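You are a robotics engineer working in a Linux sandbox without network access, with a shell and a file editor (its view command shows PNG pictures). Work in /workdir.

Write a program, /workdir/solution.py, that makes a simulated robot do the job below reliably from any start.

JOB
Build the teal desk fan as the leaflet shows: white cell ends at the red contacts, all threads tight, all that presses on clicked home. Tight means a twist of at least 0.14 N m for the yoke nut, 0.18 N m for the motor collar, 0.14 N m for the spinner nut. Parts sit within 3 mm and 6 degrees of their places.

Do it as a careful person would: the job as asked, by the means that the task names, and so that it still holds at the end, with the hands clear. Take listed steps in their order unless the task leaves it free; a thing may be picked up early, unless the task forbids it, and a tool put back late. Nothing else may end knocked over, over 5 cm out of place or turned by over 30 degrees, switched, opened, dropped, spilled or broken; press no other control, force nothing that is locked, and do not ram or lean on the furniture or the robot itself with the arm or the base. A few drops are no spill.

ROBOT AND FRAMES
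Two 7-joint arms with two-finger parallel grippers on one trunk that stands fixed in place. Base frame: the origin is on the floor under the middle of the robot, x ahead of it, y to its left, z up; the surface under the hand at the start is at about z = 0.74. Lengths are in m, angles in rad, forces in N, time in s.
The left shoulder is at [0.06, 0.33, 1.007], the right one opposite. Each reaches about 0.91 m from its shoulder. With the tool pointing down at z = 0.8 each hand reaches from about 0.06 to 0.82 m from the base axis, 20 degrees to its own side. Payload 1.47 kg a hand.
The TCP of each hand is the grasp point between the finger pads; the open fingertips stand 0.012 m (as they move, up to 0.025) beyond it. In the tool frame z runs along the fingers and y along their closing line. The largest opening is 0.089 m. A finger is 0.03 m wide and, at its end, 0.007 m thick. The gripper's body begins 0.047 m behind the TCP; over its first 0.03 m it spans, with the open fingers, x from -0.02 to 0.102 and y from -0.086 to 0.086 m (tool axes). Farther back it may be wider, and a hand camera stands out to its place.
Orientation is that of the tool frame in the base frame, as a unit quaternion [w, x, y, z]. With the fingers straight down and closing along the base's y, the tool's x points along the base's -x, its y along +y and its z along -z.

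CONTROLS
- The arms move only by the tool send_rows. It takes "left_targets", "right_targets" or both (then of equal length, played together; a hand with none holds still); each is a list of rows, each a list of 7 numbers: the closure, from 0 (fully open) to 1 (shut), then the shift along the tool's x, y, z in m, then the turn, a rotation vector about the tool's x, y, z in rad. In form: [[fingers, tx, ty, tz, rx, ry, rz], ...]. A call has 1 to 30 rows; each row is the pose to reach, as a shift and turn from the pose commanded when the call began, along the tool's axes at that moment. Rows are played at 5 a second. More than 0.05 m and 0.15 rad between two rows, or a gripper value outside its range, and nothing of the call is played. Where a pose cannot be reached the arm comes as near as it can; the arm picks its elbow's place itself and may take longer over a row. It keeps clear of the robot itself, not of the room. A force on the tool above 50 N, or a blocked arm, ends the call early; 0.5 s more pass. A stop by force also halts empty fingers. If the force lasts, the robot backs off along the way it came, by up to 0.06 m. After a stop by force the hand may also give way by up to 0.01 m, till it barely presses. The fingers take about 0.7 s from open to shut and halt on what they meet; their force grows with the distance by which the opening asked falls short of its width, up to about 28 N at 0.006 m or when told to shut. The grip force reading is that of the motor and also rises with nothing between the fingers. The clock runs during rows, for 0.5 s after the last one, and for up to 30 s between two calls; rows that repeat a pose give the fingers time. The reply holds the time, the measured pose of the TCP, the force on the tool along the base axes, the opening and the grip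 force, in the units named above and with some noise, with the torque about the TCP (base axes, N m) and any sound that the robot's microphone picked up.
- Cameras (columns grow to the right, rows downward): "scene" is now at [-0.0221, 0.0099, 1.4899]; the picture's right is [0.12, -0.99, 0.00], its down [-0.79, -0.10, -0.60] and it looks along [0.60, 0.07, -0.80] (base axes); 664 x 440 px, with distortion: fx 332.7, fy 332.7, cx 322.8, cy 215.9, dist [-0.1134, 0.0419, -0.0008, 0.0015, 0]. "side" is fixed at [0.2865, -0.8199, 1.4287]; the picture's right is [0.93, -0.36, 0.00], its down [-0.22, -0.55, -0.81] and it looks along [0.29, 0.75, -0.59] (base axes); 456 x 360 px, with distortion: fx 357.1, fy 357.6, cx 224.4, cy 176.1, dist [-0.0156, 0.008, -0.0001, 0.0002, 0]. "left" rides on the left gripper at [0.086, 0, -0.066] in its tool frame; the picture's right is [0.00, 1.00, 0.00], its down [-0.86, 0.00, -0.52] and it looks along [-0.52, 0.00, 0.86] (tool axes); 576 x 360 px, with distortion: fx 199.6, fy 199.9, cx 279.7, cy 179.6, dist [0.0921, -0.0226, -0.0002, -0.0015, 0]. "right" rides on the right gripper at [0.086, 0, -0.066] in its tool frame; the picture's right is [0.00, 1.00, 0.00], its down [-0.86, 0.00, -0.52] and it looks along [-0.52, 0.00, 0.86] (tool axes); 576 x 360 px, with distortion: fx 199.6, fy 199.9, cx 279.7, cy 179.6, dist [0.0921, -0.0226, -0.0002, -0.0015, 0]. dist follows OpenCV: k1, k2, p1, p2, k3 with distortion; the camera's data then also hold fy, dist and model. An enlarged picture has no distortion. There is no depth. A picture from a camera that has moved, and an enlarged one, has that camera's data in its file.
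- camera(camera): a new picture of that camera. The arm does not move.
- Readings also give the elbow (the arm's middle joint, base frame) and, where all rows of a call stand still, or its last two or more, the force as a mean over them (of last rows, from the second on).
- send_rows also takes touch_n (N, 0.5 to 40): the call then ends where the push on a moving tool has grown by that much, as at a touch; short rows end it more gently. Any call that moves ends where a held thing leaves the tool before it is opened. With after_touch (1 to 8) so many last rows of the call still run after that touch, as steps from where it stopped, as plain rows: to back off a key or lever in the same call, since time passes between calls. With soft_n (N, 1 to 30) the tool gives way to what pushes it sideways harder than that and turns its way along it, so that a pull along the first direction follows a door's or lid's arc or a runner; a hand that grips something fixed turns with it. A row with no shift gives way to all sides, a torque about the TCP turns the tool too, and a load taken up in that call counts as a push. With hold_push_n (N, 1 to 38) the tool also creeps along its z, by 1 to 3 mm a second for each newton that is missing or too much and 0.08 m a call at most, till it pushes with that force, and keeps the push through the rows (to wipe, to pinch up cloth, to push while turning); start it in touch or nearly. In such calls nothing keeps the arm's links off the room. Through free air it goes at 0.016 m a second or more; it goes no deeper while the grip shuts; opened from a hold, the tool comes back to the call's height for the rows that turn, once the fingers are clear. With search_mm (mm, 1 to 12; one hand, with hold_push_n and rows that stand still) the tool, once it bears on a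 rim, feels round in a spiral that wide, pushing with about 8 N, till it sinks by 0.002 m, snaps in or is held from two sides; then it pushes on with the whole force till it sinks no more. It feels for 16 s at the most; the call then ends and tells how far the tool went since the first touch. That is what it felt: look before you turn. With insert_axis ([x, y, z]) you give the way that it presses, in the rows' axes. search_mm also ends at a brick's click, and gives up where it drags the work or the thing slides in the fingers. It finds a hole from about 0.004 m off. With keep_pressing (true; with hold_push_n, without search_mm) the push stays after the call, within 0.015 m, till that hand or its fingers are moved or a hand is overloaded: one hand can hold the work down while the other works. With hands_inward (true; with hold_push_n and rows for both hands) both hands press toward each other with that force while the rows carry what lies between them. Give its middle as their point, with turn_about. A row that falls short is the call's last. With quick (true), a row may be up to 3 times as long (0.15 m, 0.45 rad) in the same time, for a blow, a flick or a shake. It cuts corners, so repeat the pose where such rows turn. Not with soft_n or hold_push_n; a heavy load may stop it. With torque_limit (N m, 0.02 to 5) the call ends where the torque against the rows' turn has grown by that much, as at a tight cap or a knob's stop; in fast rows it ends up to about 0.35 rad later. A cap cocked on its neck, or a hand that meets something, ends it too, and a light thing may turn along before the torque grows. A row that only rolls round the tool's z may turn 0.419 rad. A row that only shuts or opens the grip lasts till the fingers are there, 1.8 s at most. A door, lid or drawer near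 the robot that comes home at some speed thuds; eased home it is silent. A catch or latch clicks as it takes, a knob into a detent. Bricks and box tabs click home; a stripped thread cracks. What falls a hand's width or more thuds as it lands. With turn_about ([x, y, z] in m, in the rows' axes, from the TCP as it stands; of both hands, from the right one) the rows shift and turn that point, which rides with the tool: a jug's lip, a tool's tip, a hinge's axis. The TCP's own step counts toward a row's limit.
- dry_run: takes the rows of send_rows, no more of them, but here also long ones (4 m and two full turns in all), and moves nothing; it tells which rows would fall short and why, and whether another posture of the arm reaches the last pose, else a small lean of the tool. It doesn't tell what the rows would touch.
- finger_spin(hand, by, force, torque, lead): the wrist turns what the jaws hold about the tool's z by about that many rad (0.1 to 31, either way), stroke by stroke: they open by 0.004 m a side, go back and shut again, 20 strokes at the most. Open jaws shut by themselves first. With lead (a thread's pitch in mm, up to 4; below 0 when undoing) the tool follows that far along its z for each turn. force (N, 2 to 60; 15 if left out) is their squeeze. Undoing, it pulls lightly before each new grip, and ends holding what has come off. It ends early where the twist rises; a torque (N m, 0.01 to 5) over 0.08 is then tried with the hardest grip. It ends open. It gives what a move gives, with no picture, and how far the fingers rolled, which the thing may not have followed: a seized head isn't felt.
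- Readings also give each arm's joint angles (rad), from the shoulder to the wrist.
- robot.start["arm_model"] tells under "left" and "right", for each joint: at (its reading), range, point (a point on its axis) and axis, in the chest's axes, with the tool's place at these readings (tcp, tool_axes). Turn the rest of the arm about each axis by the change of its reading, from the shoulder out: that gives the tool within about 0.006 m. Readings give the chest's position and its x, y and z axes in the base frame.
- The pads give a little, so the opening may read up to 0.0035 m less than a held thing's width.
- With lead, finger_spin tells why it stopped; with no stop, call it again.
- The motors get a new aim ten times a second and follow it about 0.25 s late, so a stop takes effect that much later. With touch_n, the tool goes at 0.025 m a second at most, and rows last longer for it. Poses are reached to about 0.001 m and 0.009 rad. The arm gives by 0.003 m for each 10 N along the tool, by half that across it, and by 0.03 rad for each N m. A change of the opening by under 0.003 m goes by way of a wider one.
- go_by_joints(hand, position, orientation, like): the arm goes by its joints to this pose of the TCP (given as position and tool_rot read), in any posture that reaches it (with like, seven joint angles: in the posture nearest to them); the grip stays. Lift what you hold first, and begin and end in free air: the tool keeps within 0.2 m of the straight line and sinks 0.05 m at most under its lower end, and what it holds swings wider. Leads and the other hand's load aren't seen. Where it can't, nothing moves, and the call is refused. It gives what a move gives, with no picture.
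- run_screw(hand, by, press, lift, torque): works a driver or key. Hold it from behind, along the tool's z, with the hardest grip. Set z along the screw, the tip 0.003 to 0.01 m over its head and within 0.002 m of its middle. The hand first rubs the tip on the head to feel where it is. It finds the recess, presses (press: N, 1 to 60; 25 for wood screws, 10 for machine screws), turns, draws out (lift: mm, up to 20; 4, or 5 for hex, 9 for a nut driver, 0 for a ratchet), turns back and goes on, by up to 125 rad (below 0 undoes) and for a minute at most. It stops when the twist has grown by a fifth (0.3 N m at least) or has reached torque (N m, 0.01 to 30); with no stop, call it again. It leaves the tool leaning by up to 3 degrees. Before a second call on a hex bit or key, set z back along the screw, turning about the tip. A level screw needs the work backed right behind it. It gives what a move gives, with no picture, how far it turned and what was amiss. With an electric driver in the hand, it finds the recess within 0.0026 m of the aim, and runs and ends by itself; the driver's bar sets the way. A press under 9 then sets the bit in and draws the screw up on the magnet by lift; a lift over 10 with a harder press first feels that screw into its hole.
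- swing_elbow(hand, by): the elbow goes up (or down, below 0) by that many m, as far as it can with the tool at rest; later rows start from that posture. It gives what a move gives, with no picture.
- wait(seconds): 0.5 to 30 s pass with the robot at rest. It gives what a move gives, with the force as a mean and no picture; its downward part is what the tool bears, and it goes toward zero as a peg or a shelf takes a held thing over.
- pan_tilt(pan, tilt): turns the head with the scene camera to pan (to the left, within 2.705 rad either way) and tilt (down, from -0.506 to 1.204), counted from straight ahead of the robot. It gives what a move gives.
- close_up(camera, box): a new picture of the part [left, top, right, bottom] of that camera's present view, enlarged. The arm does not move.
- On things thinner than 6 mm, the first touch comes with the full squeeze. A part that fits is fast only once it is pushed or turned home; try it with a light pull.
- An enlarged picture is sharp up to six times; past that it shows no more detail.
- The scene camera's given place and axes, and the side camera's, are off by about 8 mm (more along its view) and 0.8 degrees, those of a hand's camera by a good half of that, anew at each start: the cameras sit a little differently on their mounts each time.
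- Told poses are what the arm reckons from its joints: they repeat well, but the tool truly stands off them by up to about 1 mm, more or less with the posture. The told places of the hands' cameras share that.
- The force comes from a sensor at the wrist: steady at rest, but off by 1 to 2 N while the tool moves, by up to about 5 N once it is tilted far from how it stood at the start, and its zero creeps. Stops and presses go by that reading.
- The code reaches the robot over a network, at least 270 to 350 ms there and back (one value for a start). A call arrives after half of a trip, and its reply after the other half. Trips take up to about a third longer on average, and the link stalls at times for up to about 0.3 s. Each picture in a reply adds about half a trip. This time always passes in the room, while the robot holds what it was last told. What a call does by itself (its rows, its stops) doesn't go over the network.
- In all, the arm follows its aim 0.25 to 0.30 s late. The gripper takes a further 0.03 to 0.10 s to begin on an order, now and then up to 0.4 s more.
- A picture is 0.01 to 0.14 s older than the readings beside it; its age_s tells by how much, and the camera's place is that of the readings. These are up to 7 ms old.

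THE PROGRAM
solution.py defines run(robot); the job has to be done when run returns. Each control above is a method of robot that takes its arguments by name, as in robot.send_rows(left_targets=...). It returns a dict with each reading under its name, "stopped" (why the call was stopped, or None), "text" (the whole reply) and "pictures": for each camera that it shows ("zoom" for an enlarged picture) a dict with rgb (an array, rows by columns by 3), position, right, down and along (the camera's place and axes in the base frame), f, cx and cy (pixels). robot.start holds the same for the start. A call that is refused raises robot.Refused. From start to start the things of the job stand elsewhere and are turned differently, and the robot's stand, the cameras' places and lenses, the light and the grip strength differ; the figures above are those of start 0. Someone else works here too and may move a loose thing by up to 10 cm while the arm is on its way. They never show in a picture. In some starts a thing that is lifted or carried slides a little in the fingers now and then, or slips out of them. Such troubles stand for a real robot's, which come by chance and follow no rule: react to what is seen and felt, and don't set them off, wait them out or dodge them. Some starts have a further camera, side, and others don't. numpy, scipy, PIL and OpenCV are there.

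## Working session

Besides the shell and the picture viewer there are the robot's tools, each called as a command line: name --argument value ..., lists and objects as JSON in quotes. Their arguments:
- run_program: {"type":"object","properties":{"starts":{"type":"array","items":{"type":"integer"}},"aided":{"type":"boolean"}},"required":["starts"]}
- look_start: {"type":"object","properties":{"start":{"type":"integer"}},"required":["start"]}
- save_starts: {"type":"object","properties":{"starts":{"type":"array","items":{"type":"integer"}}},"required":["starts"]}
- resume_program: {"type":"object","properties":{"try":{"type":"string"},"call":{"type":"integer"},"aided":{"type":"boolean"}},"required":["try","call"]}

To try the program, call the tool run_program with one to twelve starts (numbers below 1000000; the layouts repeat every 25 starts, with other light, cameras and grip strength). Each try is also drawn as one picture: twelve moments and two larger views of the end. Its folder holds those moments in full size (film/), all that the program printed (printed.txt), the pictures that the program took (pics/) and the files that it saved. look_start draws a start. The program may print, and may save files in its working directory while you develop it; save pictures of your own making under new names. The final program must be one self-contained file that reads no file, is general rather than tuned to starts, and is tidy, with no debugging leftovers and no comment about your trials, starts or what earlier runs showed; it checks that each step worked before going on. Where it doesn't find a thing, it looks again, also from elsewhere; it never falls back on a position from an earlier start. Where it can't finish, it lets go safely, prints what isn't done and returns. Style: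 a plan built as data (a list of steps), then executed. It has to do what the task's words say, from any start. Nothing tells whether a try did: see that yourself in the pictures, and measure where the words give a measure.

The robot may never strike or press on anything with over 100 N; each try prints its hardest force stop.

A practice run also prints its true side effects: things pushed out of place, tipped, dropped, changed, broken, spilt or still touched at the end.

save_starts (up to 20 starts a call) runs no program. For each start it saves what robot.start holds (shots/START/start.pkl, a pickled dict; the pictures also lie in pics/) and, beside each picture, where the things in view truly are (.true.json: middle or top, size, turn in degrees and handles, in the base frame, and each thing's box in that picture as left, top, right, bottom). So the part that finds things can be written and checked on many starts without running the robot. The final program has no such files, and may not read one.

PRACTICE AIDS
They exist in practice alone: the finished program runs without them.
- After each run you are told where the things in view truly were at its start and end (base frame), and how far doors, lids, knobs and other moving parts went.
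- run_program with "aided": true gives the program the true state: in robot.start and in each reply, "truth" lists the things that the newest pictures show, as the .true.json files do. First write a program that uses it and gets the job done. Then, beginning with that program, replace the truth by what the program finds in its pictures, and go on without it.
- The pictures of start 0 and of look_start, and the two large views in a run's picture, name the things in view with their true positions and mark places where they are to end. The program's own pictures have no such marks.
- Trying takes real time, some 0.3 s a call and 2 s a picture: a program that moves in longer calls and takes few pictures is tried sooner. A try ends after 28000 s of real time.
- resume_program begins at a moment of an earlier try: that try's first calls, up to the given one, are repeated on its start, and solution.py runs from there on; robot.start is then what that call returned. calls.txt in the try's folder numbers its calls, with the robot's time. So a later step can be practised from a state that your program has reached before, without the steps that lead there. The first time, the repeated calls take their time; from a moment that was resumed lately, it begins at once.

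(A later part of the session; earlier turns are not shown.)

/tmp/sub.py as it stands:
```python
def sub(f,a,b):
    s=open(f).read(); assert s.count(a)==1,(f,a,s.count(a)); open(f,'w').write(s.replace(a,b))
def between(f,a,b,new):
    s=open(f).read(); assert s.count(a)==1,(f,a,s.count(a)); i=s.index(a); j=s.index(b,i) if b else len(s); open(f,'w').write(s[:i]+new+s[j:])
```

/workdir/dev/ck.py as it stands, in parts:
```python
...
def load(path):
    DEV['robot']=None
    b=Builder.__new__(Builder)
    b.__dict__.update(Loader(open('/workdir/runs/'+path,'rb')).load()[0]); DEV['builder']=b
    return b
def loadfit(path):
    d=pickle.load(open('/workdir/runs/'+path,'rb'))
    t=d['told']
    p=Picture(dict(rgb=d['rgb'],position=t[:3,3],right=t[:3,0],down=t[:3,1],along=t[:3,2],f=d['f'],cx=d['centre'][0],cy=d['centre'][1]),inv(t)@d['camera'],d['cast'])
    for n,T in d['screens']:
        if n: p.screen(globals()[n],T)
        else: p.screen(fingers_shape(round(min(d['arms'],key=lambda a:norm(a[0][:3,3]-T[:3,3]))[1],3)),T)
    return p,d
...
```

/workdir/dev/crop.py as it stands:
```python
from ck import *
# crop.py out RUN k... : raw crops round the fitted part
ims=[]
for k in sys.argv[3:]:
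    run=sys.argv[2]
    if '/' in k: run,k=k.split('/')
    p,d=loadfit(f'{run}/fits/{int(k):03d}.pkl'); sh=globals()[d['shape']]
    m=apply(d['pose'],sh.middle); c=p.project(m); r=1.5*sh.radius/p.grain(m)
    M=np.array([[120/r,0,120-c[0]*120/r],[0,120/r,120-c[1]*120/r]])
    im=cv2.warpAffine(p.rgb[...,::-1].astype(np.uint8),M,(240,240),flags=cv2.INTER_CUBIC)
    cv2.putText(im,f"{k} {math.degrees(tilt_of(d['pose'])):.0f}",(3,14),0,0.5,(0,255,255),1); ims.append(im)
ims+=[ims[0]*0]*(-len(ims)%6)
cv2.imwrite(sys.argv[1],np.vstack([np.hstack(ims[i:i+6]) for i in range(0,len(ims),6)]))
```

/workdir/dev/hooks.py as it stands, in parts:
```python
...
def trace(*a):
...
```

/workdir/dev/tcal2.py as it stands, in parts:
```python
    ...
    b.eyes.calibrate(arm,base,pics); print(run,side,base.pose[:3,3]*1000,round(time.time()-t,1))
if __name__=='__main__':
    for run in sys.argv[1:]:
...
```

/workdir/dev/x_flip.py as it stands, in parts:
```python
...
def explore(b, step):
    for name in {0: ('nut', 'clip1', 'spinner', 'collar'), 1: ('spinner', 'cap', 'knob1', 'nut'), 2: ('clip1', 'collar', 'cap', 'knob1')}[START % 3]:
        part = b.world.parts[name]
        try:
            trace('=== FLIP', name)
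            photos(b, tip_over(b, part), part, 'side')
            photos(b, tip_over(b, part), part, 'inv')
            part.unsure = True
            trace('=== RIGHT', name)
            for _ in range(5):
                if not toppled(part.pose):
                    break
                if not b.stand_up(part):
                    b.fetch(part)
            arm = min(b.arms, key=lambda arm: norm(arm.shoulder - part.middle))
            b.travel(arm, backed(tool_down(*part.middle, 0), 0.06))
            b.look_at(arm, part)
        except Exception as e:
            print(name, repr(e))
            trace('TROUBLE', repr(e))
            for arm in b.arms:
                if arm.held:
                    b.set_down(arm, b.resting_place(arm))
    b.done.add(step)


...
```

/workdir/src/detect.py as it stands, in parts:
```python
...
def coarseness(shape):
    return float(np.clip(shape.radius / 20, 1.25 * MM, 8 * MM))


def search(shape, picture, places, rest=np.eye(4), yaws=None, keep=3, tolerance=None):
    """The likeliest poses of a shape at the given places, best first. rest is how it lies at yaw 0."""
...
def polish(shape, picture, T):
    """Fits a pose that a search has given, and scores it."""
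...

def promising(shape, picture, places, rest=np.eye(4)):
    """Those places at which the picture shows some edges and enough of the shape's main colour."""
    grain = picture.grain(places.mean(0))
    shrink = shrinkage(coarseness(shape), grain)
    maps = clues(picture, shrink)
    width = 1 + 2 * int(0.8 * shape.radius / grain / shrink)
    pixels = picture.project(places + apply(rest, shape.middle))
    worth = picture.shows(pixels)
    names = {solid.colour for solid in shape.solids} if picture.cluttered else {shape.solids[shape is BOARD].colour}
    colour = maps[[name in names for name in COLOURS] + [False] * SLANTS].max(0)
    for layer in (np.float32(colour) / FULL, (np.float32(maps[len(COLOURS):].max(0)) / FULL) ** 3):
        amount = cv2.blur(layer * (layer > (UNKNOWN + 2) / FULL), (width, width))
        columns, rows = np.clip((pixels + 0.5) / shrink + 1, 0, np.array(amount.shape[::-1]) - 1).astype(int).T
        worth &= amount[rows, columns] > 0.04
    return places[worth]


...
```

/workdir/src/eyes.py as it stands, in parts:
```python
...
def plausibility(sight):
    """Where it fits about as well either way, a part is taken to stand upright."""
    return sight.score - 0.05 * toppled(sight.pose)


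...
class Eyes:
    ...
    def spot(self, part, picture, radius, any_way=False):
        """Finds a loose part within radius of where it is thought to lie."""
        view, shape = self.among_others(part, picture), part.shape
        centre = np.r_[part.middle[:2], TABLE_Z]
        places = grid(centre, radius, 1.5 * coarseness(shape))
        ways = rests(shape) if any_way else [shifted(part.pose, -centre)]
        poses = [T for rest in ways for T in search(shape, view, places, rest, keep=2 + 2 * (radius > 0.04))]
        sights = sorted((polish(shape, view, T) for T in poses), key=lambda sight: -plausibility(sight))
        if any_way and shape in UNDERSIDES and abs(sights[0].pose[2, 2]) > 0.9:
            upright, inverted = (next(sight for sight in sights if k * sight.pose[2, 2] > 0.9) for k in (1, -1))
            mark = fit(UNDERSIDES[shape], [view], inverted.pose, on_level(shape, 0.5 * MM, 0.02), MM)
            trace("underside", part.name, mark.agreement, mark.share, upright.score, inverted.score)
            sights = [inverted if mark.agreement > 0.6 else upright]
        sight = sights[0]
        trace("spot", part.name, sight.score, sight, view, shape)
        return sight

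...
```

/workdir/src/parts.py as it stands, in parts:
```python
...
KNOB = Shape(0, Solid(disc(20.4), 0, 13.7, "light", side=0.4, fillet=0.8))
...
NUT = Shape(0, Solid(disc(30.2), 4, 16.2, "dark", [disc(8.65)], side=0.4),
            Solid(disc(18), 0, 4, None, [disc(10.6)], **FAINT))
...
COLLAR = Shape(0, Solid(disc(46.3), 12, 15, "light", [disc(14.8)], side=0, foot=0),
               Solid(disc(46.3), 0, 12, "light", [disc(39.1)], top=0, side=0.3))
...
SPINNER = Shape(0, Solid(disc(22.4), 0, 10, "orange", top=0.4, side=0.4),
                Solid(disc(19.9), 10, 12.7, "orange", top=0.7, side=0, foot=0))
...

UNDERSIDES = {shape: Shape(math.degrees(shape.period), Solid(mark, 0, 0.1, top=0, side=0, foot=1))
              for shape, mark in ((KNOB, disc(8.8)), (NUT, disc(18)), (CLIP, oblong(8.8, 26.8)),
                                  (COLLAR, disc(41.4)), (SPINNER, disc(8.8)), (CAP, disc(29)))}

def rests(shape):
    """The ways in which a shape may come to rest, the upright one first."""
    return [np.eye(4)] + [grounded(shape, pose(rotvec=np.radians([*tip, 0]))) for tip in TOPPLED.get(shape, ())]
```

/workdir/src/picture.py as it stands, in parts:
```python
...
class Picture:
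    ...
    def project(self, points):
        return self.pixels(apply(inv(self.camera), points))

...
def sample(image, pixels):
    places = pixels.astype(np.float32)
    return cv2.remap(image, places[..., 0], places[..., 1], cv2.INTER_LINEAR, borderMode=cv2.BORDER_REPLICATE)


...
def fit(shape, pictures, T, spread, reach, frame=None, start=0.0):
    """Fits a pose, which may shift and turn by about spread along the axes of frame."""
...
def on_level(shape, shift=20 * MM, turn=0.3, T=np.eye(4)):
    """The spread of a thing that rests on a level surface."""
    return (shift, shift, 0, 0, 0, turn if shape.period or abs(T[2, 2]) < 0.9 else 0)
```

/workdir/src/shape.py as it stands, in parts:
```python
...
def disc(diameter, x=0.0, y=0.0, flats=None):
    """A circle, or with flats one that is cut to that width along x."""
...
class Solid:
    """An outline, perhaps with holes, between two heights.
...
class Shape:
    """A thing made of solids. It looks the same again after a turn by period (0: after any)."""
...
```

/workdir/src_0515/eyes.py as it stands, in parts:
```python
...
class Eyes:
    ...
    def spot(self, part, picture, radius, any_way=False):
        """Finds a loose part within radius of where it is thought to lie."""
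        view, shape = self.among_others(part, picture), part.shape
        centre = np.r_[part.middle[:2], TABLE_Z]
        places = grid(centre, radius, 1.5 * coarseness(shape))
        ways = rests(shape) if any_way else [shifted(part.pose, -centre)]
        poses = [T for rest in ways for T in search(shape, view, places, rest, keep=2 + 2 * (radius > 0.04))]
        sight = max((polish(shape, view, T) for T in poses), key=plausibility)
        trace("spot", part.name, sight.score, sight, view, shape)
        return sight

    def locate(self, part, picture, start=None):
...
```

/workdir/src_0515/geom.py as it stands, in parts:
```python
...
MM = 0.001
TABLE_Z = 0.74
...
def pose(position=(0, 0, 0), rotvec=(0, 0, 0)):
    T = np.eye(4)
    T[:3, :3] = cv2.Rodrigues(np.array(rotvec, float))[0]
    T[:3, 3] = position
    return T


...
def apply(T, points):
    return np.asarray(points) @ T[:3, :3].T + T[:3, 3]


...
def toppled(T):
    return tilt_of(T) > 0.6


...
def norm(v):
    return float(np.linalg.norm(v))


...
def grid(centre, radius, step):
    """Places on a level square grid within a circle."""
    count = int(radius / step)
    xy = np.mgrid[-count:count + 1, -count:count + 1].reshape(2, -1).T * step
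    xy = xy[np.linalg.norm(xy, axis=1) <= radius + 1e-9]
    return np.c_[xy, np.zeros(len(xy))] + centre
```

```bash
cd /workdir/src; PYTHONPATH=../dev python - <<'E'
from sub import *
between('eyes.py','''        sights = sorted((polish(shape, view, T) for T in poses), key=lambda sight: -plausibility(sight))
        if any_way''','''        trace("spot"''','''        sight = max((polish(shape, view, T) for T in poses), key=plausibility)
        if shape in UNDERSIDES and (any_way or toppled(sight.pose)):
            sight = right_way_round(shape, view, sight)
''')
between('parts.py','UNDERSIDES = {','def rests','''UNDERSIDES = {KNOB: None, SPINNER: None, COLLAR: Shape(0, Solid(disc(39.1), 0, 0.1, top=0, side=0, foot=1))}


''')
sub('detect.py','''def promising(''','''def shows_underside(shape, picture, T):
    """Whether the face that would be the shape's underside at T has the hollow of one."""
    if UNDERSIDES[shape]:
        return fit(UNDERSIDES[shape], [picture], T, on_level(shape, 0.5 * MM, 0.02), MM).agreement > 0.35
    rings = (apply(T, np.c_[disc(diameter * MM), np.zeros(24)]) for diameter in (4, 13))
    middle, rim = (np.percentile(sample(picture.smooth, picture.project(ring)[None]).mean(2), 15) for ring in rings)
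    return middle < 0.78 * rim


def right_way_round(shape, picture, sight):
    """The sight, or the shape turned end for end if the end that shows says so."""
    other = sight.pose @ pose(shape.middle, (math.pi, 0, 0)) @ pose(-shape.middle)
    ray = picture.camera[:3, 3] - apply(sight.pose, shape.middle)
    facing = sight.pose[:3, 2] @ ray / norm(ray)
    if abs(facing) > 0.3 and shows_underside(shape, picture, other if facing > 0 else sight.pose) == (facing > 0):
        return polish(shape, picture, other)
    return sight


def promising(''')
E
grep -n "def between" -A8 ../dev/sub.py; sed -n '/def spot/,/return sight/p' eyes.py; cd ../dev; python build.py until=3 extra=x_flip.py
```

```text
3:def between(f,a,b,new):
4-    s=open(f).read(); assert s.count(a)==1,(f,a,s.count(a)); i=s.index(a); j=s.index(b,i) if b else len(s); open(f,'w').write(s[:i]+new+s[j:])
    def spot(self, part, picture, radius, any_way=False):
        """Finds a loose part within radius of where it is thought to lie."""
        view, shape = self.among_others(part, picture), part.shape
        centre = np.r_[part.middle[:2], TABLE_Z]
        places = grid(centre, radius, 1.5 * coarseness(shape))
        ways = rests(shape) if any_way else [shifted(part.pose, -centre)]
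        poses = [T for rest in ways for T in search(shape, view, places, rest, keep=2 + 2 * (radius > 0.04))]
        sight = max((polish(shape, view, T) for T in poses), key=plausibility)
        if shape in UNDERSIDES and (any_way or toppled(sight.pose)):
            sight = right_way_round(shape, view, sight)
        trace("spot", part.name, sight.score, sight, view, shape)
        return sight
```

run_program --starts '[90,91,92]' --aided true

```text
start 90: the program ran to its end; ended at 783 s after 448 calls; force stops 0; side effects: none; picture: runs/030_start90/film.png
truly, at the start (base frame, m): desk fan base middle [0.606, 0.194, 0.75], turned -93.0 degrees; steel weight middle [0.732, 0.029, 0.75], turned -63.0 degrees; steel weight middle [0.454, 0.058, 0.75], turned 72.0 degrees; fan yoke middle [0.757, -0.205, 0.795], turned -87.0 degrees; fan drum middle [0.718, 0.381, 0.766], turned -82.0 degrees; fan motor middle [0.632, -0.165, 0.767], turned -1.0 degrees; desk fan impeller middle [0.436, 0.468, 0.749], turned 23.0 degrees; fan cell middle [0.477, 0.124, 0.749], turned -112.0 degrees; fan cell middle [0.434, -0.015, 0.749], turned 74.0 degrees; dial board middle [0.311, -0.074, 0.758], turned -26.0 degrees; base shell middle [0.414, 0.267, 0.765], turned 122.0 degrees; control knob middle [0.558, 0.299, 0.747], turned 3.0 degrees; control knob middle [0.658, -0.267, 0.747], turned 104.0 degrees; yoke nut middle [0.702, -0.17, 0.748], turned -115.0 degrees; pivot clip middle [0.568, -0.163, 0.747], turned 142.0 degrees; pivot clip middle [0.314, 0.024, 0.747], turned 154.0 degrees
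truly, at the end (base frame, m): desk fan base middle [0.44, -0.105, 0.75], turned -90.0 degrees; steel weight middle [0.732, 0.029, 0.75], turned -63.0 degrees; steel weight middle [0.454, 0.058, 0.75], turned 72.0 degrees; fan yoke middle [0.757, -0.205, 0.795], turned -87.0 degrees; fan drum middle [0.718, 0.381, 0.766], turned -82.0 degrees; fan motor middle [0.632, -0.165, 0.767], turned -1.0 degrees; desk fan impeller middle [0.436, 0.468, 0.749], turned 23.0 degrees; fan cell middle [0.477, 0.124, 0.749], turned -112.0 degrees; fan cell middle [0.452, 0.644, 0.749], turned -142.0 degrees; dial board middle [0.311, -0.074, 0.758], turned -26.0 degrees; base shell middle [0.414, 0.267, 0.765], turned 122.0 degrees; control knob middle [0.558, 0.299, 0.747], turned 3.0 degrees; control knob middle [0.658, -0.267, 0.747], turned 104.0 degrees; yoke nut middle [0.557, -0.301, 0.754], turned 93.0 degrees; pivot clip middle [0.568, -0.163, 0.747], turned 142.0 degrees; pivot clip middle [0.577, 0.199, 0.755], turned 9.0 degrees
clip1 Trouble('the clip1 is no longer under the hand')
spinner AttributeError("'NoneType' object has no attribute 'pose'")
collar AttributeError("'NoneType' object has no attribute 'pose'")
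Not done: weight, cell, cell, dial board, shell, knob, knob, yoke, yoke nut, drum, clip, clip, motor, motor collar, impeller, spinner nut, yoke square on the shell, grille, cap.
calls 448 real 803 cpu 71

start 91: the program ran to its end; ended at 615 s after 357 calls; force stops 0; side effects: none; picture: runs/030_start91/film.png
truly, at the start (base frame, m): desk fan base middle [0.603, -0.031, 0.75], turned -91.0 degrees; steel weight middle [0.395, -0.237, 0.75], turned 31.0 degrees; steel weight middle [0.659, -0.473, 0.75], turned -84.0 degrees; fan yoke middle [0.756, -0.306, 0.795], turned -83.0 degrees; fan drum middle [0.724, 0.198, 0.766], turned -87.0 degrees; fan motor middle [0.74, -0.042, 0.767], turned -73.0 degrees; desk fan impeller middle [0.549, 0.379, 0.749], turned 26.0 degrees; fan cell middle [0.625, -0.311, 0.749], turned -155.0 degrees; fan cell middle [0.423, -0.106, 0.749], turned -19.0 degrees; dial board middle [0.508, -0.079, 0.758], turned 86.0 degrees; base shell middle [0.408, 0.08, 0.765], turned -24.0 degrees; control knob middle [0.52, -0.351, 0.747], turned 38.0 degrees; control knob middle [0.554, 0.119, 0.747], turned -65.0 degrees; yoke nut middle [0.507, -0.462, 0.748], turned -95.0 degrees; pivot clip middle [0.671, -0.264, 0.747], turned 29.0 degrees; pivot clip middle [0.66, -0.512, 0.747], turned 128.0 degrees
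truly, at the end (base frame, m): desk fan base middle [0.409, 0.015, 0.75], turned -90.0 degrees; steel weight middle [0.395, -0.237, 0.75], turned 31.0 degrees; steel weight middle [0.659, -0.473, 0.75], turned -84.0 degrees; fan yoke middle [0.365, -0.478, 0.795], turned -116.0 degrees; fan drum middle [0.724, 0.198, 0.766], turned -87.0 degrees; fan motor middle [0.74, -0.042, 0.767], turned -73.0 degrees; desk fan impeller middle [0.549, 0.379, 0.749], turned 26.0 degrees; fan cell middle [0.625, -0.311, 0.749], turned -155.0 degrees; fan cell middle [0.423, -0.106, 0.749], turned -19.0 degrees; dial board middle [0.508, -0.079, 0.758], turned 86.0 degrees; base shell middle [0.378, 0.481, 0.765], turned 41.0 degrees; control knob middle [0.508, -0.385, 0.747], turned 39.0 degrees; control knob middle [0.541, 0.183, 0.75], turned -106.0 degrees; yoke nut middle [0.485, -0.458, 0.748], turned -103.0 degrees; pivot clip middle [0.671, -0.264, 0.747], turned 29.0 degrees; pivot clip middle [0.66, -0.512, 0.747], turned 128.0 degrees
cap AttributeError("'NoneType' object has no attribute 'pose'")
knob1 AttributeError("'NoneType' object has no attribute 'pose'")
Not done: weight, cell, cell, dial board, shell, knob, knob, yoke, yoke nut, drum, clip, clip, motor, motor collar, impeller, spinner nut, yoke square on the shell, grille, cap.
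calls 357 real 662 cpu 69

start 92: the program ran to its end; ended at 614 s after 323 calls; force stops 0; side effects: none; picture: runs/030_start92/film.png
truly, at the start (base frame, m): desk fan base middle [0.6, 0.09, 0.75], turned -90.0 degrees; steel weight middle [0.473, 0.112, 0.75], turned 140.0 degrees; steel weight middle [0.419, -0.034, 0.75], turned 90.0 degrees; fan yoke middle [0.793, -0.282, 0.795], turned -113.0 degrees; fan drum middle [0.74, 0.265, 0.766], turned -90.0 degrees; fan motor middle [0.416, -0.083, 0.767], turned -30.0 degrees; desk fan impeller middle [0.591, 0.525, 0.749], turned 129.0 degrees; fan cell middle [0.583, -0.065, 0.755], turned -75.0 degrees; fan cell middle [0.494, -0.011, 0.749], turned -80.0 degrees; dial board middle [0.671, -0.032, 0.758], turned -5.0 degrees; base shell middle [0.525, 0.269, 0.765], turned 128.0 degrees; control knob middle [0.746, -0.129, 0.747], turned -155.0 degrees; control knob middle [0.489, -0.123, 0.747], turned 4.0 degrees; yoke nut middle [0.624, -0.297, 0.748], turned 6.0 degrees; pivot clip middle [0.733, 0.017, 0.747], turned 99.0 degrees; pivot clip middle [0.623, -0.148, 0.747], turned 118.0 degrees
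truly, at the end (base frame, m): desk fan base middle [0.349, 0.076, 0.75], turned -90.0 degrees; steel weight middle [0.473, 0.112, 0.75], turned 140.0 degrees; steel weight middle [0.419, -0.034, 0.75], turned 90.0 degrees; fan yoke middle [0.793, -0.282, 0.795], turned -113.0 degrees; fan drum middle [0.74, 0.265, 0.766], turned -90.0 degrees; fan motor middle [0.416, -0.083, 0.767], turned -30.0 degrees; desk fan impeller middle [0.591, 0.525, 0.749], turned 129.0 degrees; fan cell middle [0.583, -0.065, 0.755], turned -75.0 degrees; fan cell middle [0.494, -0.011, 0.749], turned -80.0 degrees; dial board middle [0.671, -0.032, 0.758], turned -5.0 degrees; base shell middle [0.525, 0.269, 0.765], turned 128.0 degrees; control knob middle [0.543, -0.218, 0.75], turned -7.0 degrees; control knob middle [0.489, -0.123, 0.747], turned 4.0 degrees; yoke nut middle [0.624, -0.297, 0.748], turned 6.0 degrees; pivot clip middle [0.589, 0.114, 0.746], turned -134.0 degrees; pivot clip middle [0.623, -0.148, 0.747], turned 118.0 degrees
clip1 AttributeError("'NoneType' object has no attribute 'pose'")
cap AttributeError("'NoneType' object has no attribute 'pose'")
Not done: weight, cell, cell, dial board, shell, knob, knob, yoke, yoke nut, drum, clip, clip, motor, motor collar, impeller, spinner nut, yoke square on the shell, grille, cap.
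calls 323 real 628 cpu 65
```

```bash
cd /workdir/runs; for r in 030_start9?; do echo $r; awk '/=== FLIP/,0' $r/log.txt | grep -v "REFUSED\|set down\|held\|shut\|last look" | sed 's/\[[0-9]* [0-9]*s\] //' | cut -c1-60 | tr '\n' ';' | sed 's/=== FLIP/\nFLIP/g; s/spot //g'; echo; done
```

```text
030_start90

FLIP nut ;nut 0.63 #24;motor 0.76 #25;knob2 0.85 #26;nut 0.90 #29;DATA nut side 0.90 #30;nut 0.89 #31;DATA nut side 0.89 #32;nut 0.90 #33;DATA nut side 0.90 #34;nut 0.90 #35;nut 0.89 #38;DATA nut inv 0.89 #39;nut 0.82 #40;DATA nut inv 0.82 #41;nut 0.88 #42;DATA nut inv 0.88 #43;=== RIGHT nut ;nut 0.88 #44;nut 0.94 #45;nut 0.90 #48;nut 0.85 #49;nut 0.91 #50;nut 0.85 #51;nut 0.89 #52;nut 0.88 #53;nut 0.85 #56;nut 0.85 #57;nut 0.91 #58;nut 0.84 #59;nut 0.90 #60;nut 0.91 #61;nut 0.84 #64;nut 0.84 #65;nut 0.89 #66;nut 0.84 #67;nut 0.91 #68;nut 0.89 #69;nut 0.83 #72;nut 0.84 #73;nut 0.86 #74;nut 0.83 #75;nut 0.87 #76;nut 0.86 #77;nut 0.89 #80;nut 0.89 #81;
FLIP clip1 ;clip1 0.87 #82;clip1 0.80 #85;DATA clip1 side 0.80 #86;clip1 0.83 #87;DATA clip1 side 0.83 #88;clip1 0.90 #89;DATA clip1 side 0.90 #90;clip1 0.80 #91;DATA clip1 side 0.80 #92;clip1 0.94 #93;clip1 0.87 #96;DATA clip1 inv 0.87 #97;clip1 0.82 #98;DATA clip1 inv 0.82 #99;=== RIGHT clip1 ;clip1 0.95 #100;clip1 0.95 #101;clip1 0.83 #104;clip1 0.73 #105;collar 0.81 #106;cap 0.94 #107;weight2 0.96 #108;clip1 0.57 #109;TROUBLE Trouble('the clip1 is no longer under the hand') ;
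FLIP spinner ;spinner 0.94 #111;spinner 0.80 #114;DATA spinner side 0.80 #115;spinner 0.81 #116;DATA spinner side 0.81 #117;spinner 0.64 #118;DATA spinner side 0.64 #119;spinner 0.68 #120;DATA spinner side 0.68 #121;spinner 0.71 #122;spinner 0.71 #123;spinner 0.74 #124;spinner 0.72 #125;spinner 0.77 #126;spinner 0.73 #129;TROUBLE AttributeError("'NoneType' object has no attribute ';
FLIP collar ;collar 0.94 #130;collar 0.74 #133;DATA collar side 0.74 #134;collar 0.89 #135;DATA collar side 0.89 #136;collar 0.88 #137;DATA collar side 0.88 #138;collar 0.84 #139;DATA collar side 0.84 #140;collar 0.87 #141;impeller 0.62 #142;TROUBLE AttributeError("'NoneType' object has no attribute ';CHECKPOINT 3 call 447 real 800 ;CHECKPOINT 99 call 448 real 803 ;
030_start91

FLIP spinner ;leaflet  0.46 [16.91 -4.78  0.    0.    0.   27.53] #21;yoke 0.91 #22;cell2 0.84 #23;rack 0.91 #24;spinner 0.86 #25;nut 0.15 #26;knob2 0.98 #27;cap 0.31 #28;weight2 0.96 #29;clip1 0.76 #30;clip2 0.85 #31;spinner 0.92 #34;spinner 0.91 #37;DATA spinner side 0.91 #38;spinner 0.89 #39;DATA spinner side 0.89 #40;spinner 0.86 #41;DATA spinner side 0.86 #42;spinner 0.94 #43;weight1 0.95 #44;spinner 0.18 #47;DATA spinner inv 0.18 #48;spinner 0.45 #49;DATA spinner inv 0.45 #50;spinner 0.23 #51;DATA spinner inv 0.23 #52;=== RIGHT spinner ;spinner 0.43 #53;spinner 0.94 #54;nut 0.93 #55;spinner 0.90 #58;spinner 0.94 #59;cap 0.93 #60;spinner 0.88 #63;spinner 0.91 #64;
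FLIP cap ;cap 0.97 #65;cap 0.87 #68;DATA cap side 0.87 #69;cap 0.80 #70;DATA cap side 0.80 #71;cap 0.76 #72;DATA cap side 0.76 #73;cap 0.82 #74;cap 0.77 #75;cap 0.83 #76;cap 0.79 #77;cap 0.81 #78;cap 0.71 #79;cap 0.83 #80;cap 0.80 #83;cap 0.83 #84;cap 0.79 #85;cap 0.86 #86;TROUBLE AttributeError("'NoneType' object has no attribute ';
FLIP knob1 ;knob1 0.95 #87;knob1 0.91 #90;DATA knob1 side 0.91 #91;knob1 0.93 #92;DATA knob1 side 0.93 #93;knob1 0.89 #94;DATA knob1 side 0.89 #95;knob1 0.90 #96;TROUBLE AttributeError("'NoneType' object has no attribute ';
FLIP nut ;nut 0.96 #99;nut 0.37 #102;DATA nut side 0.37 #103;nut 0.51 #104;DATA nut side 0.51 #105;nut 0.51 #106;nut 0.97 #107;nut 0.80 #110;DATA nut inv 0.80 #111;nut 0.79 #112;DATA nut inv 0.79 #113;=== RIGHT nut ;nut 0.90 #114;nut 0.91 #115;nut 0.96 #116;nut 0.96 #119;nut 0.94 #120;CHECKPOINT 3 call 356 real 660 ;CHECKPOINT 99 call 357 real 662 ;
030_start92

FLIP clip1 ;clip1 0.78 #22;spinner 0.43 #23;knob1 0.80 #24;clip2 0.38 #25;clip1 0.86 #28;DATA clip1 side 0.86 #29;clip1 0.83 #30;DATA clip1 side 0.83 #31;clip1 0.90 #32;TROUBLE AttributeError("'NoneType' object has no attribute ';
FLIP collar ;collar 1.01 #35;cell2 0.55 #36;rack 0.79 #37;spinner 0.92 #38;nut 0.90 #39;collar 0.92 #42;DATA collar side 0.92 #43;collar 0.98 #44;DATA collar side 0.98 #45;collar 0.80 #46;DATA collar side 0.80 #47;collar 0.86 #48;DATA collar side 0.86 #49;collar 0.89 #50;collar 0.94 #53;DATA collar inv 0.94 #54;collar 0.92 #55;DATA collar inv 0.92 #56;collar 0.96 #57;DATA collar inv 0.96 #58;collar 0.92 #59;DATA collar inv 0.92 #60;=== RIGHT collar ;collar 0.94 #61;collar 0.95 #62;collar 0.98 #65;collar 0.97 #66;collar 0.94 #69;collar 0.94 #70;
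FLIP cap ;cap 0.95 #71;cap 0.80 #74;DATA cap side 0.80 #75;cap 0.82 #76;DATA cap side 0.82 #77;cap 0.76 #78;DATA cap side 0.76 #79;cap 0.86 #80;DATA cap side 0.86 #81;cap 0.80 #82;cap 0.83 #83;cap 0.79 #84;cap 0.79 #85;cap 0.78 #86;cap 0.78 #87;TROUBLE AttributeError("'NoneType' object has no attribute ';
FLIP knob1 ;knob1 0.97 #90;knob1 0.73 #93;DATA knob1 side 0.73 #94;knob1 0.65 #95;DATA knob1 side 0.65 #96;knob1 0.83 #97;DATA knob1 side 0.83 #98;knob1 0.75 #99;DATA knob1 side 0.75 #100;knob1 0.77 #101;clip2 0.87 #102;knob1 0.78 #103;knob1 0.50 #104;knob1 0.63 #105;knob1 0.93 #108;DATA knob1 inv 0.93 #109;knob1 0.90 #110;DATA knob1 inv 0.90 #111;knob1 0.75 #112;DATA knob1 inv 0.75 #113;knob1 0.86 #114;DATA knob1 inv 0.86 #115;=== RIGHT knob1 ;knob1 0.88 #116;knob1 0.89 #117;knob1 0.70 #120;knob1 0.89 #121;CHECKPOINT 3 call 322 real 626 ;CHECKPOINT 99 call 323 real 628 ;
```

```bash
cd /workdir/dev; python crop.py /tmp/a.jpg 030_start90 30 32 34 39 41 43 45 46 48 49 51 53 54 57 59 61 62 65 67 69 73 75 77 81  86 88 97 99 101 102 104 105 109 110 126 129
```

```text
(no output)
```

View /tmp/a.jpg

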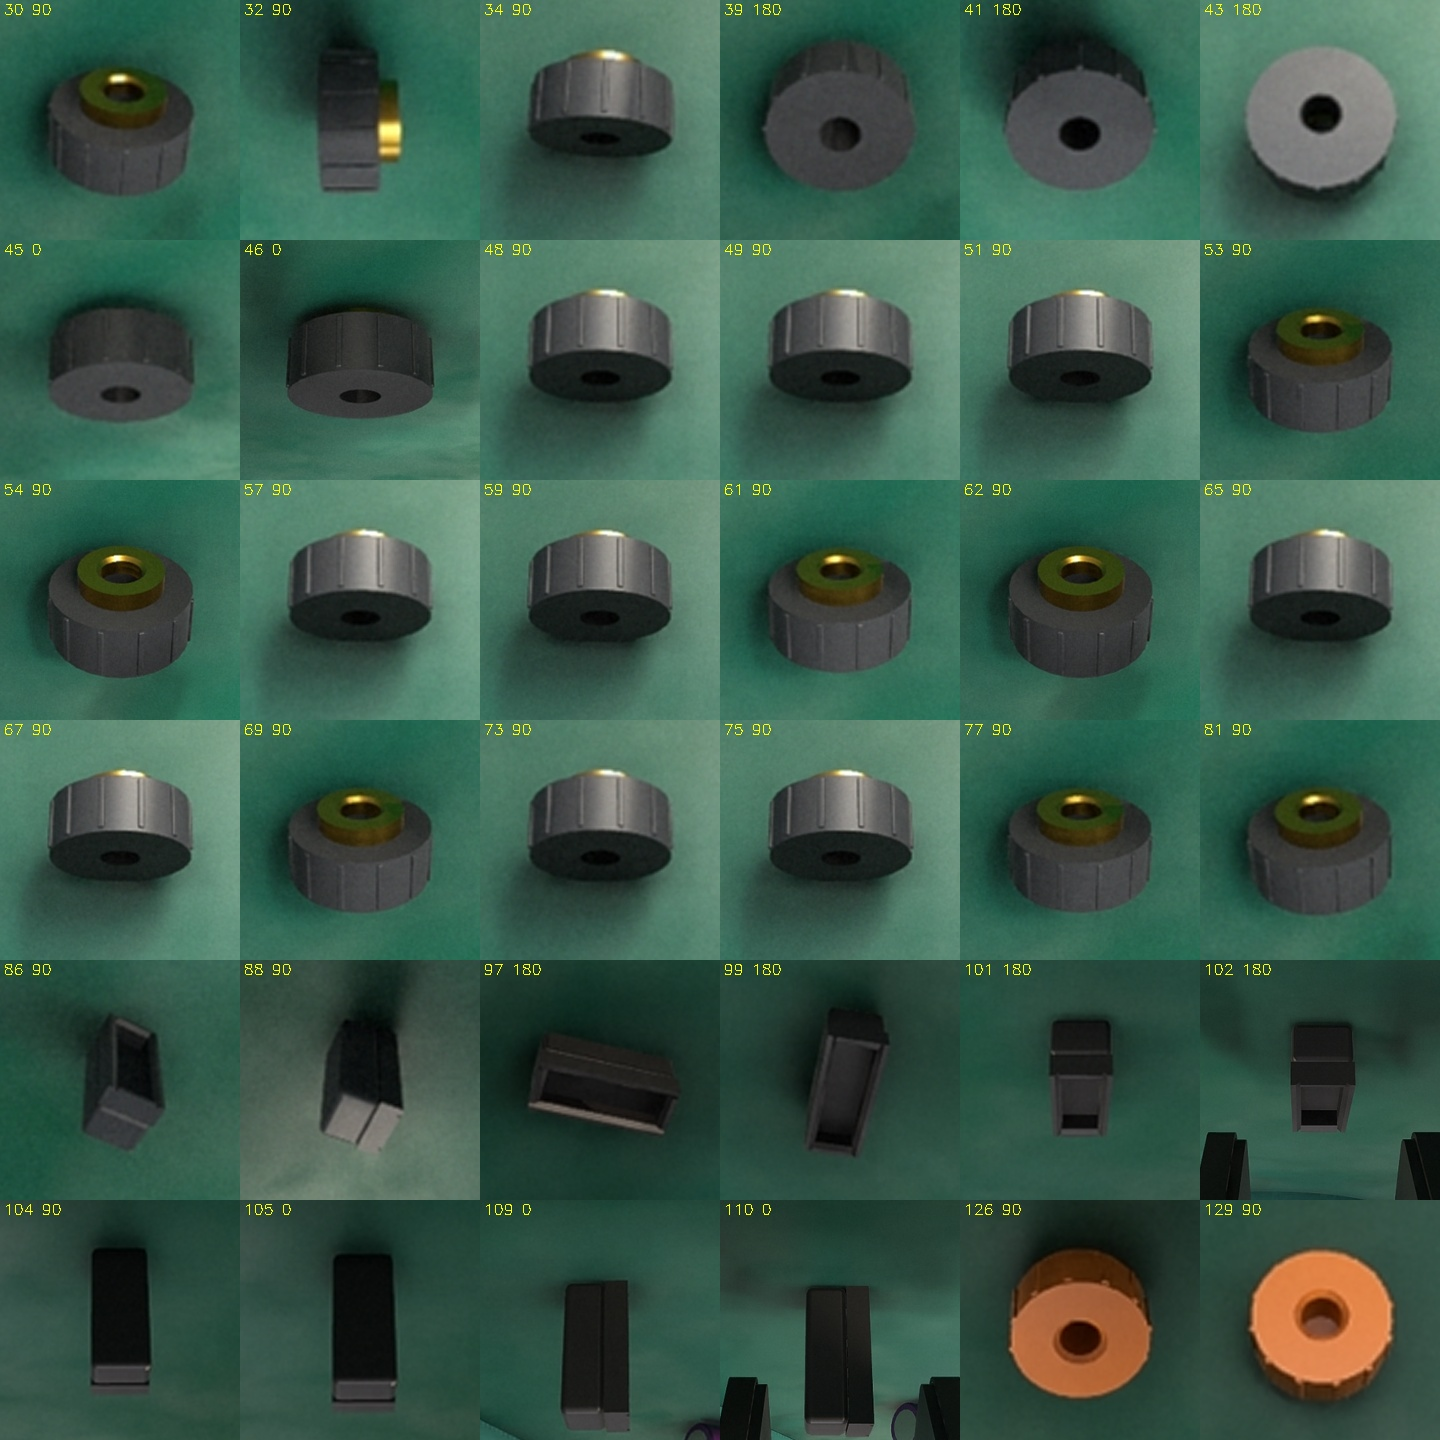

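```bash
cd /workdir/dev; python crop.py /tmp/a.jpg 030_start91 38 42 43 48 54 59 64  69 71 73 74 75 76 77 78 80 83 84 85 86 103 107 111 115  030_start92/79 030_start92/81 030_start92/82 030_start92/87 030_start92/94 030_start92/101 030_start92/104 030_start92/105 030_start92/109 030_start92/117 030_start92/120 030_start92/121
```

```text
(no output)
```

View /tmp/a.jpg

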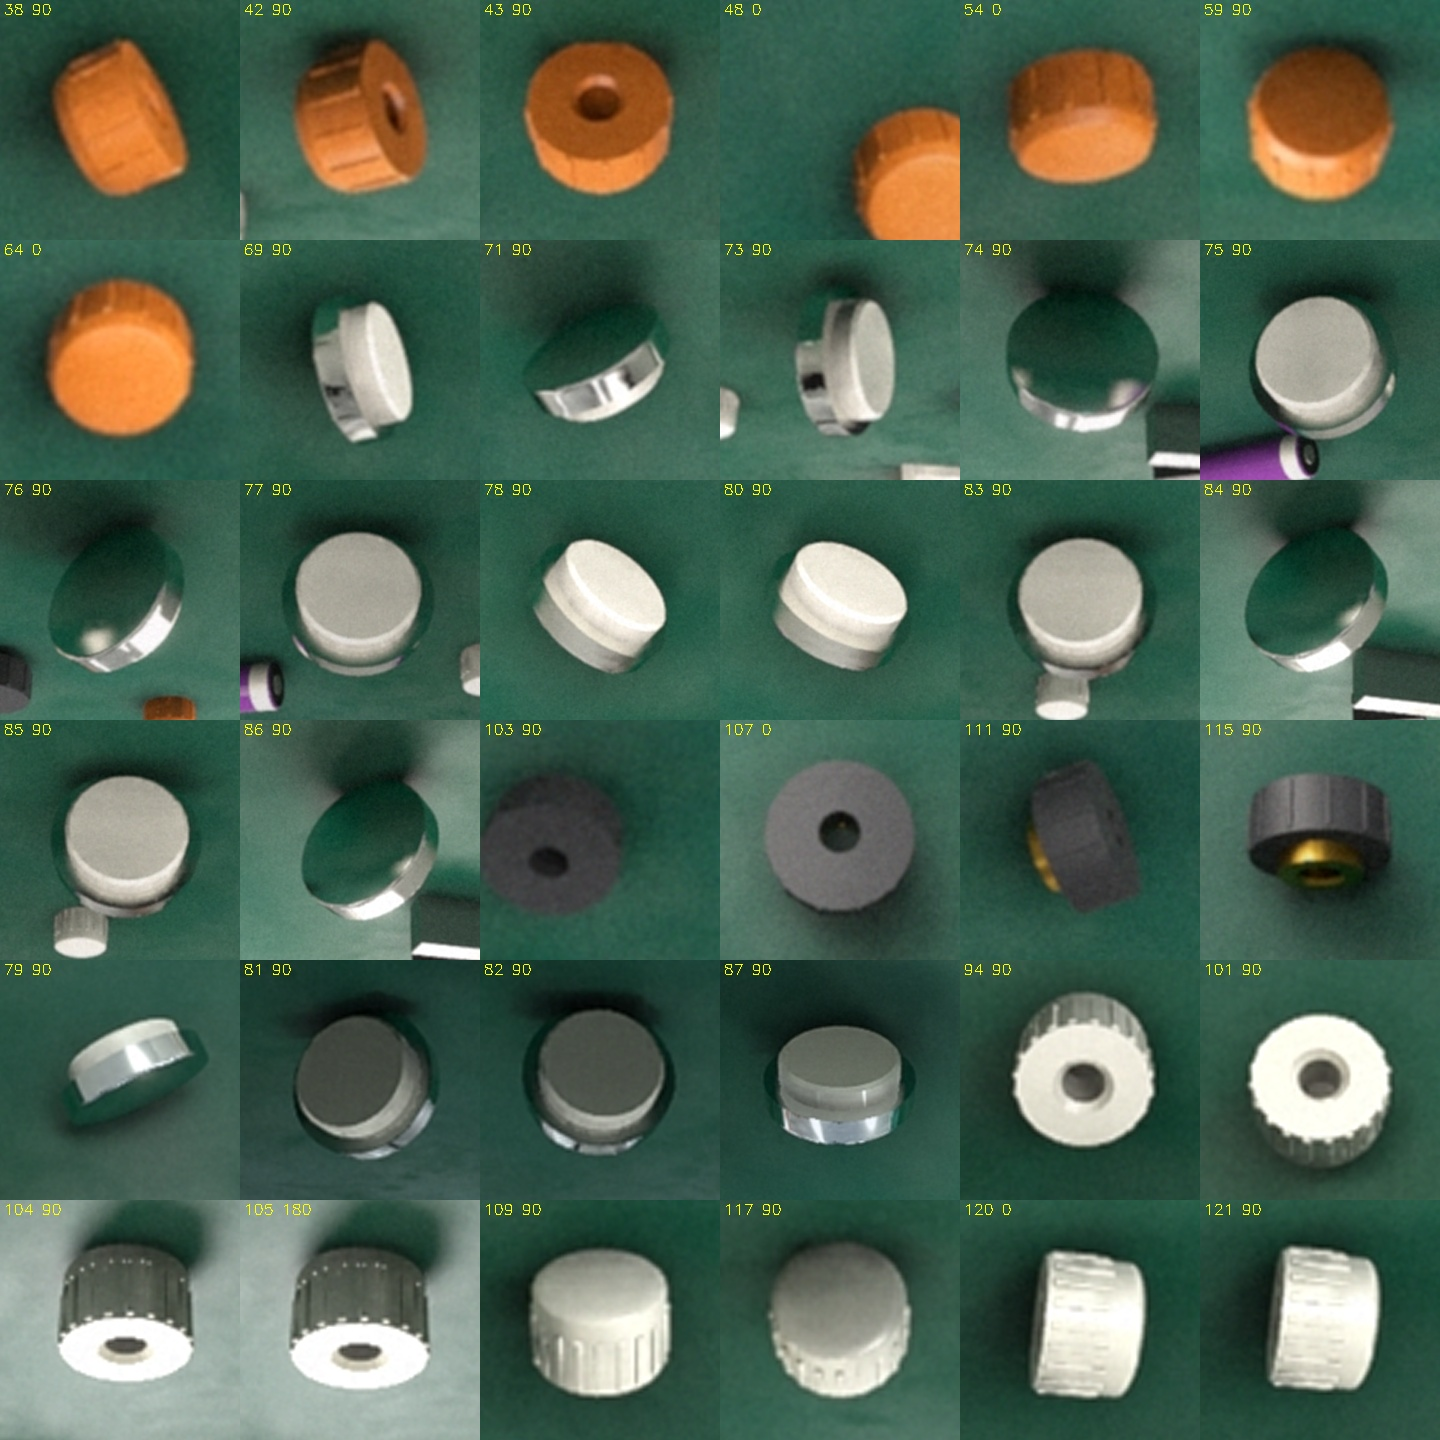

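```bash
cd /workdir/dev; cat > t1.py <<'E'
from ck import *
import random
E_=pickle.load(open('/tmp/ends.pkl','rb'))
def R(run,*ks): return [f'{run}/{k:03d}' for k in ks]
UNDER=dict(NUT=R('030_start90',30,53,54,61,62,69,77,81)+R('030_start91',115),
 CLIP=R('030_start90',86,97,99,101,102),
 CAP=R('030_start91',69,73,75,77,78,80,83,85)+R('030_start92',81,82,87)+['025_start54/084', '025_start54/085', '025_start54/112', '025_start72/163', '025_start72/164', '025_start72/166'],
 SPINNER=R('030_start90',126,129)+R('030_start91',42,43),
 COLLAR=R('029_start81',163,167,168,175,176,277)+R('030_start92',54,56,58,60,62),
 KNOB=R('029_start79',86,87,114,115,122,126,130,135,139,140,156)+R('030_start92',94,101,104))
TOP=dict(NUT=R('030_start90',34,39,41,43,45,46,48,49,51),CLIP=R('030_start90',104,105),CAP=R('030_start91',71,74,76,84,86)+R('030_start92',79),SPINNER=R('030_start91',54,59,64),COLLAR=[],KNOB=R('030_start92',109,117)+R('029_start79',90,98,103,104,118,134))
if __name__=='__main__':
  ims=[]
  for name,items in UNDER.items():
    sh=globals()[name]; row=[]
    for it in items[:10]:
        run,k=it.split('/'); p,d=loadfit(f'{run}/fits/{k}.pkl'); c=apply(d['pose'],sh.middle)
        best=None
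        for rest in rests(sh):
            for T in search(sh,p,grid((*c[:2],TABLE_Z),0.015,1.5*coarseness(sh)),rest,keep=4):
                s=polish(sh,p,T); ray=p.camera[:3,3]-c
                if s.pose[:3,2]@ray<0 and (best is None or s.score>best.score): best=s
        T=best.pose; xs=np.linspace(-25,25,150)*MM; X,Y=np.meshgrid(xs,-xs)
        im=sample(p.rgb,p.project(apply(T,np.c_[X.ravel(),Y.ravel(),np.zeros(X.size)])).reshape(150,150,2))[...,::-1].astype(np.uint8).copy()
        cv2.putText(im,f'{k} {best.score:.2f}',(2,12),0,0.4,(0,255,255)); row.append(im)
    row+=[row[0]*0]*(10-len(row)); ims.append(np.hstack(row))
  cv2.imwrite('/tmp/a.jpg',np.vstack(ims))
E
cp t1.py tends.py; python t1.py; sed -n '/^def seen_edges/,/^$/p' ../src/shape.py; sed -n '/^class Shape/,$p' ../src/shape.py
```

```text
def seen_edges(solids, eye, spacing, evenly):
    """The edges that an eye sees, each moved to where its fillet shows it; evenly, all stretches count alike."""
    edges = [solid.edges(eye, spacing) for solid in solids]
    fillets = np.concatenate([np.full(len(edge[0]), solid.fillet) for solid, edge in zip(solids, edges)])
    points, ways, out, trust = (np.concatenate(x) for x in zip(*edges))
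    seen = ~hidden_by(solids, points + 0.15 * MM * out, eye)
    aside = np.cross(ways, eye - points)
    aside /= np.linalg.norm(aside, axis=1, keepdims=True) + 1e-12
    lean = np.sum(aside * out, 1, keepdims=True)
    shown = np.where(np.abs(lean) > 1, aside * np.sign(lean), out / math.sqrt(2))
    points = points + (shown - out) * (fillets * (np.linalg.norm(out, axis=1) < 1.5))[:, None]
    if evenly and seen.any():
        rays = (points - eye)[seen] / np.linalg.norm((points - eye)[seen], axis=1, keepdims=True)
        trust[seen] = 3 / np.maximum(3, cKDTree(rays).query_ball_point(rays, 1.5 * spacing / norm(eye), return_length=True))
    return [x[seen] for x in (points, ways, out, trust)]

class Shape:
    """A thing made of solids. It looks the same again after a turn by period (0: after any)."""

    def __init__(self, period, *solids):
        self.period = math.radians(period)
        self.solids = solids
        self.corners = np.vstack([solid.corners for solid in solids])
        self.middle = (self.corners.min(0) + self.corners.max(0)) / 2
        self.radius = float(np.linalg.norm(self.corners - self.middle, axis=1).max())

    def cloud(self):
        return np.vstack([solid.cloud(max(3 * MM, self.radius / 25)) for solid in self.solids])

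    def holds(self, points):
        return np.any([solid.holds(points) for solid in self.solids], 0)

    def core(self):
        """Points that fill the shape."""
        points = qmc.scale(qmc.Halton(3, seed=0).random(2000), self.corners.min(0), self.corners.max(0))
        return points[self.holds(points)][:200]

    def key(self):
        """The same shape with only those edges trusted that tell how it is turned."""
        solids = [copy.copy(solid) for solid in self.solids]
        for solid in solids:
            if solid.centred:
                solid.trust, solid.colour = (0, 0, 0), None
        return Shape(math.degrees(self.period), *solids)
```

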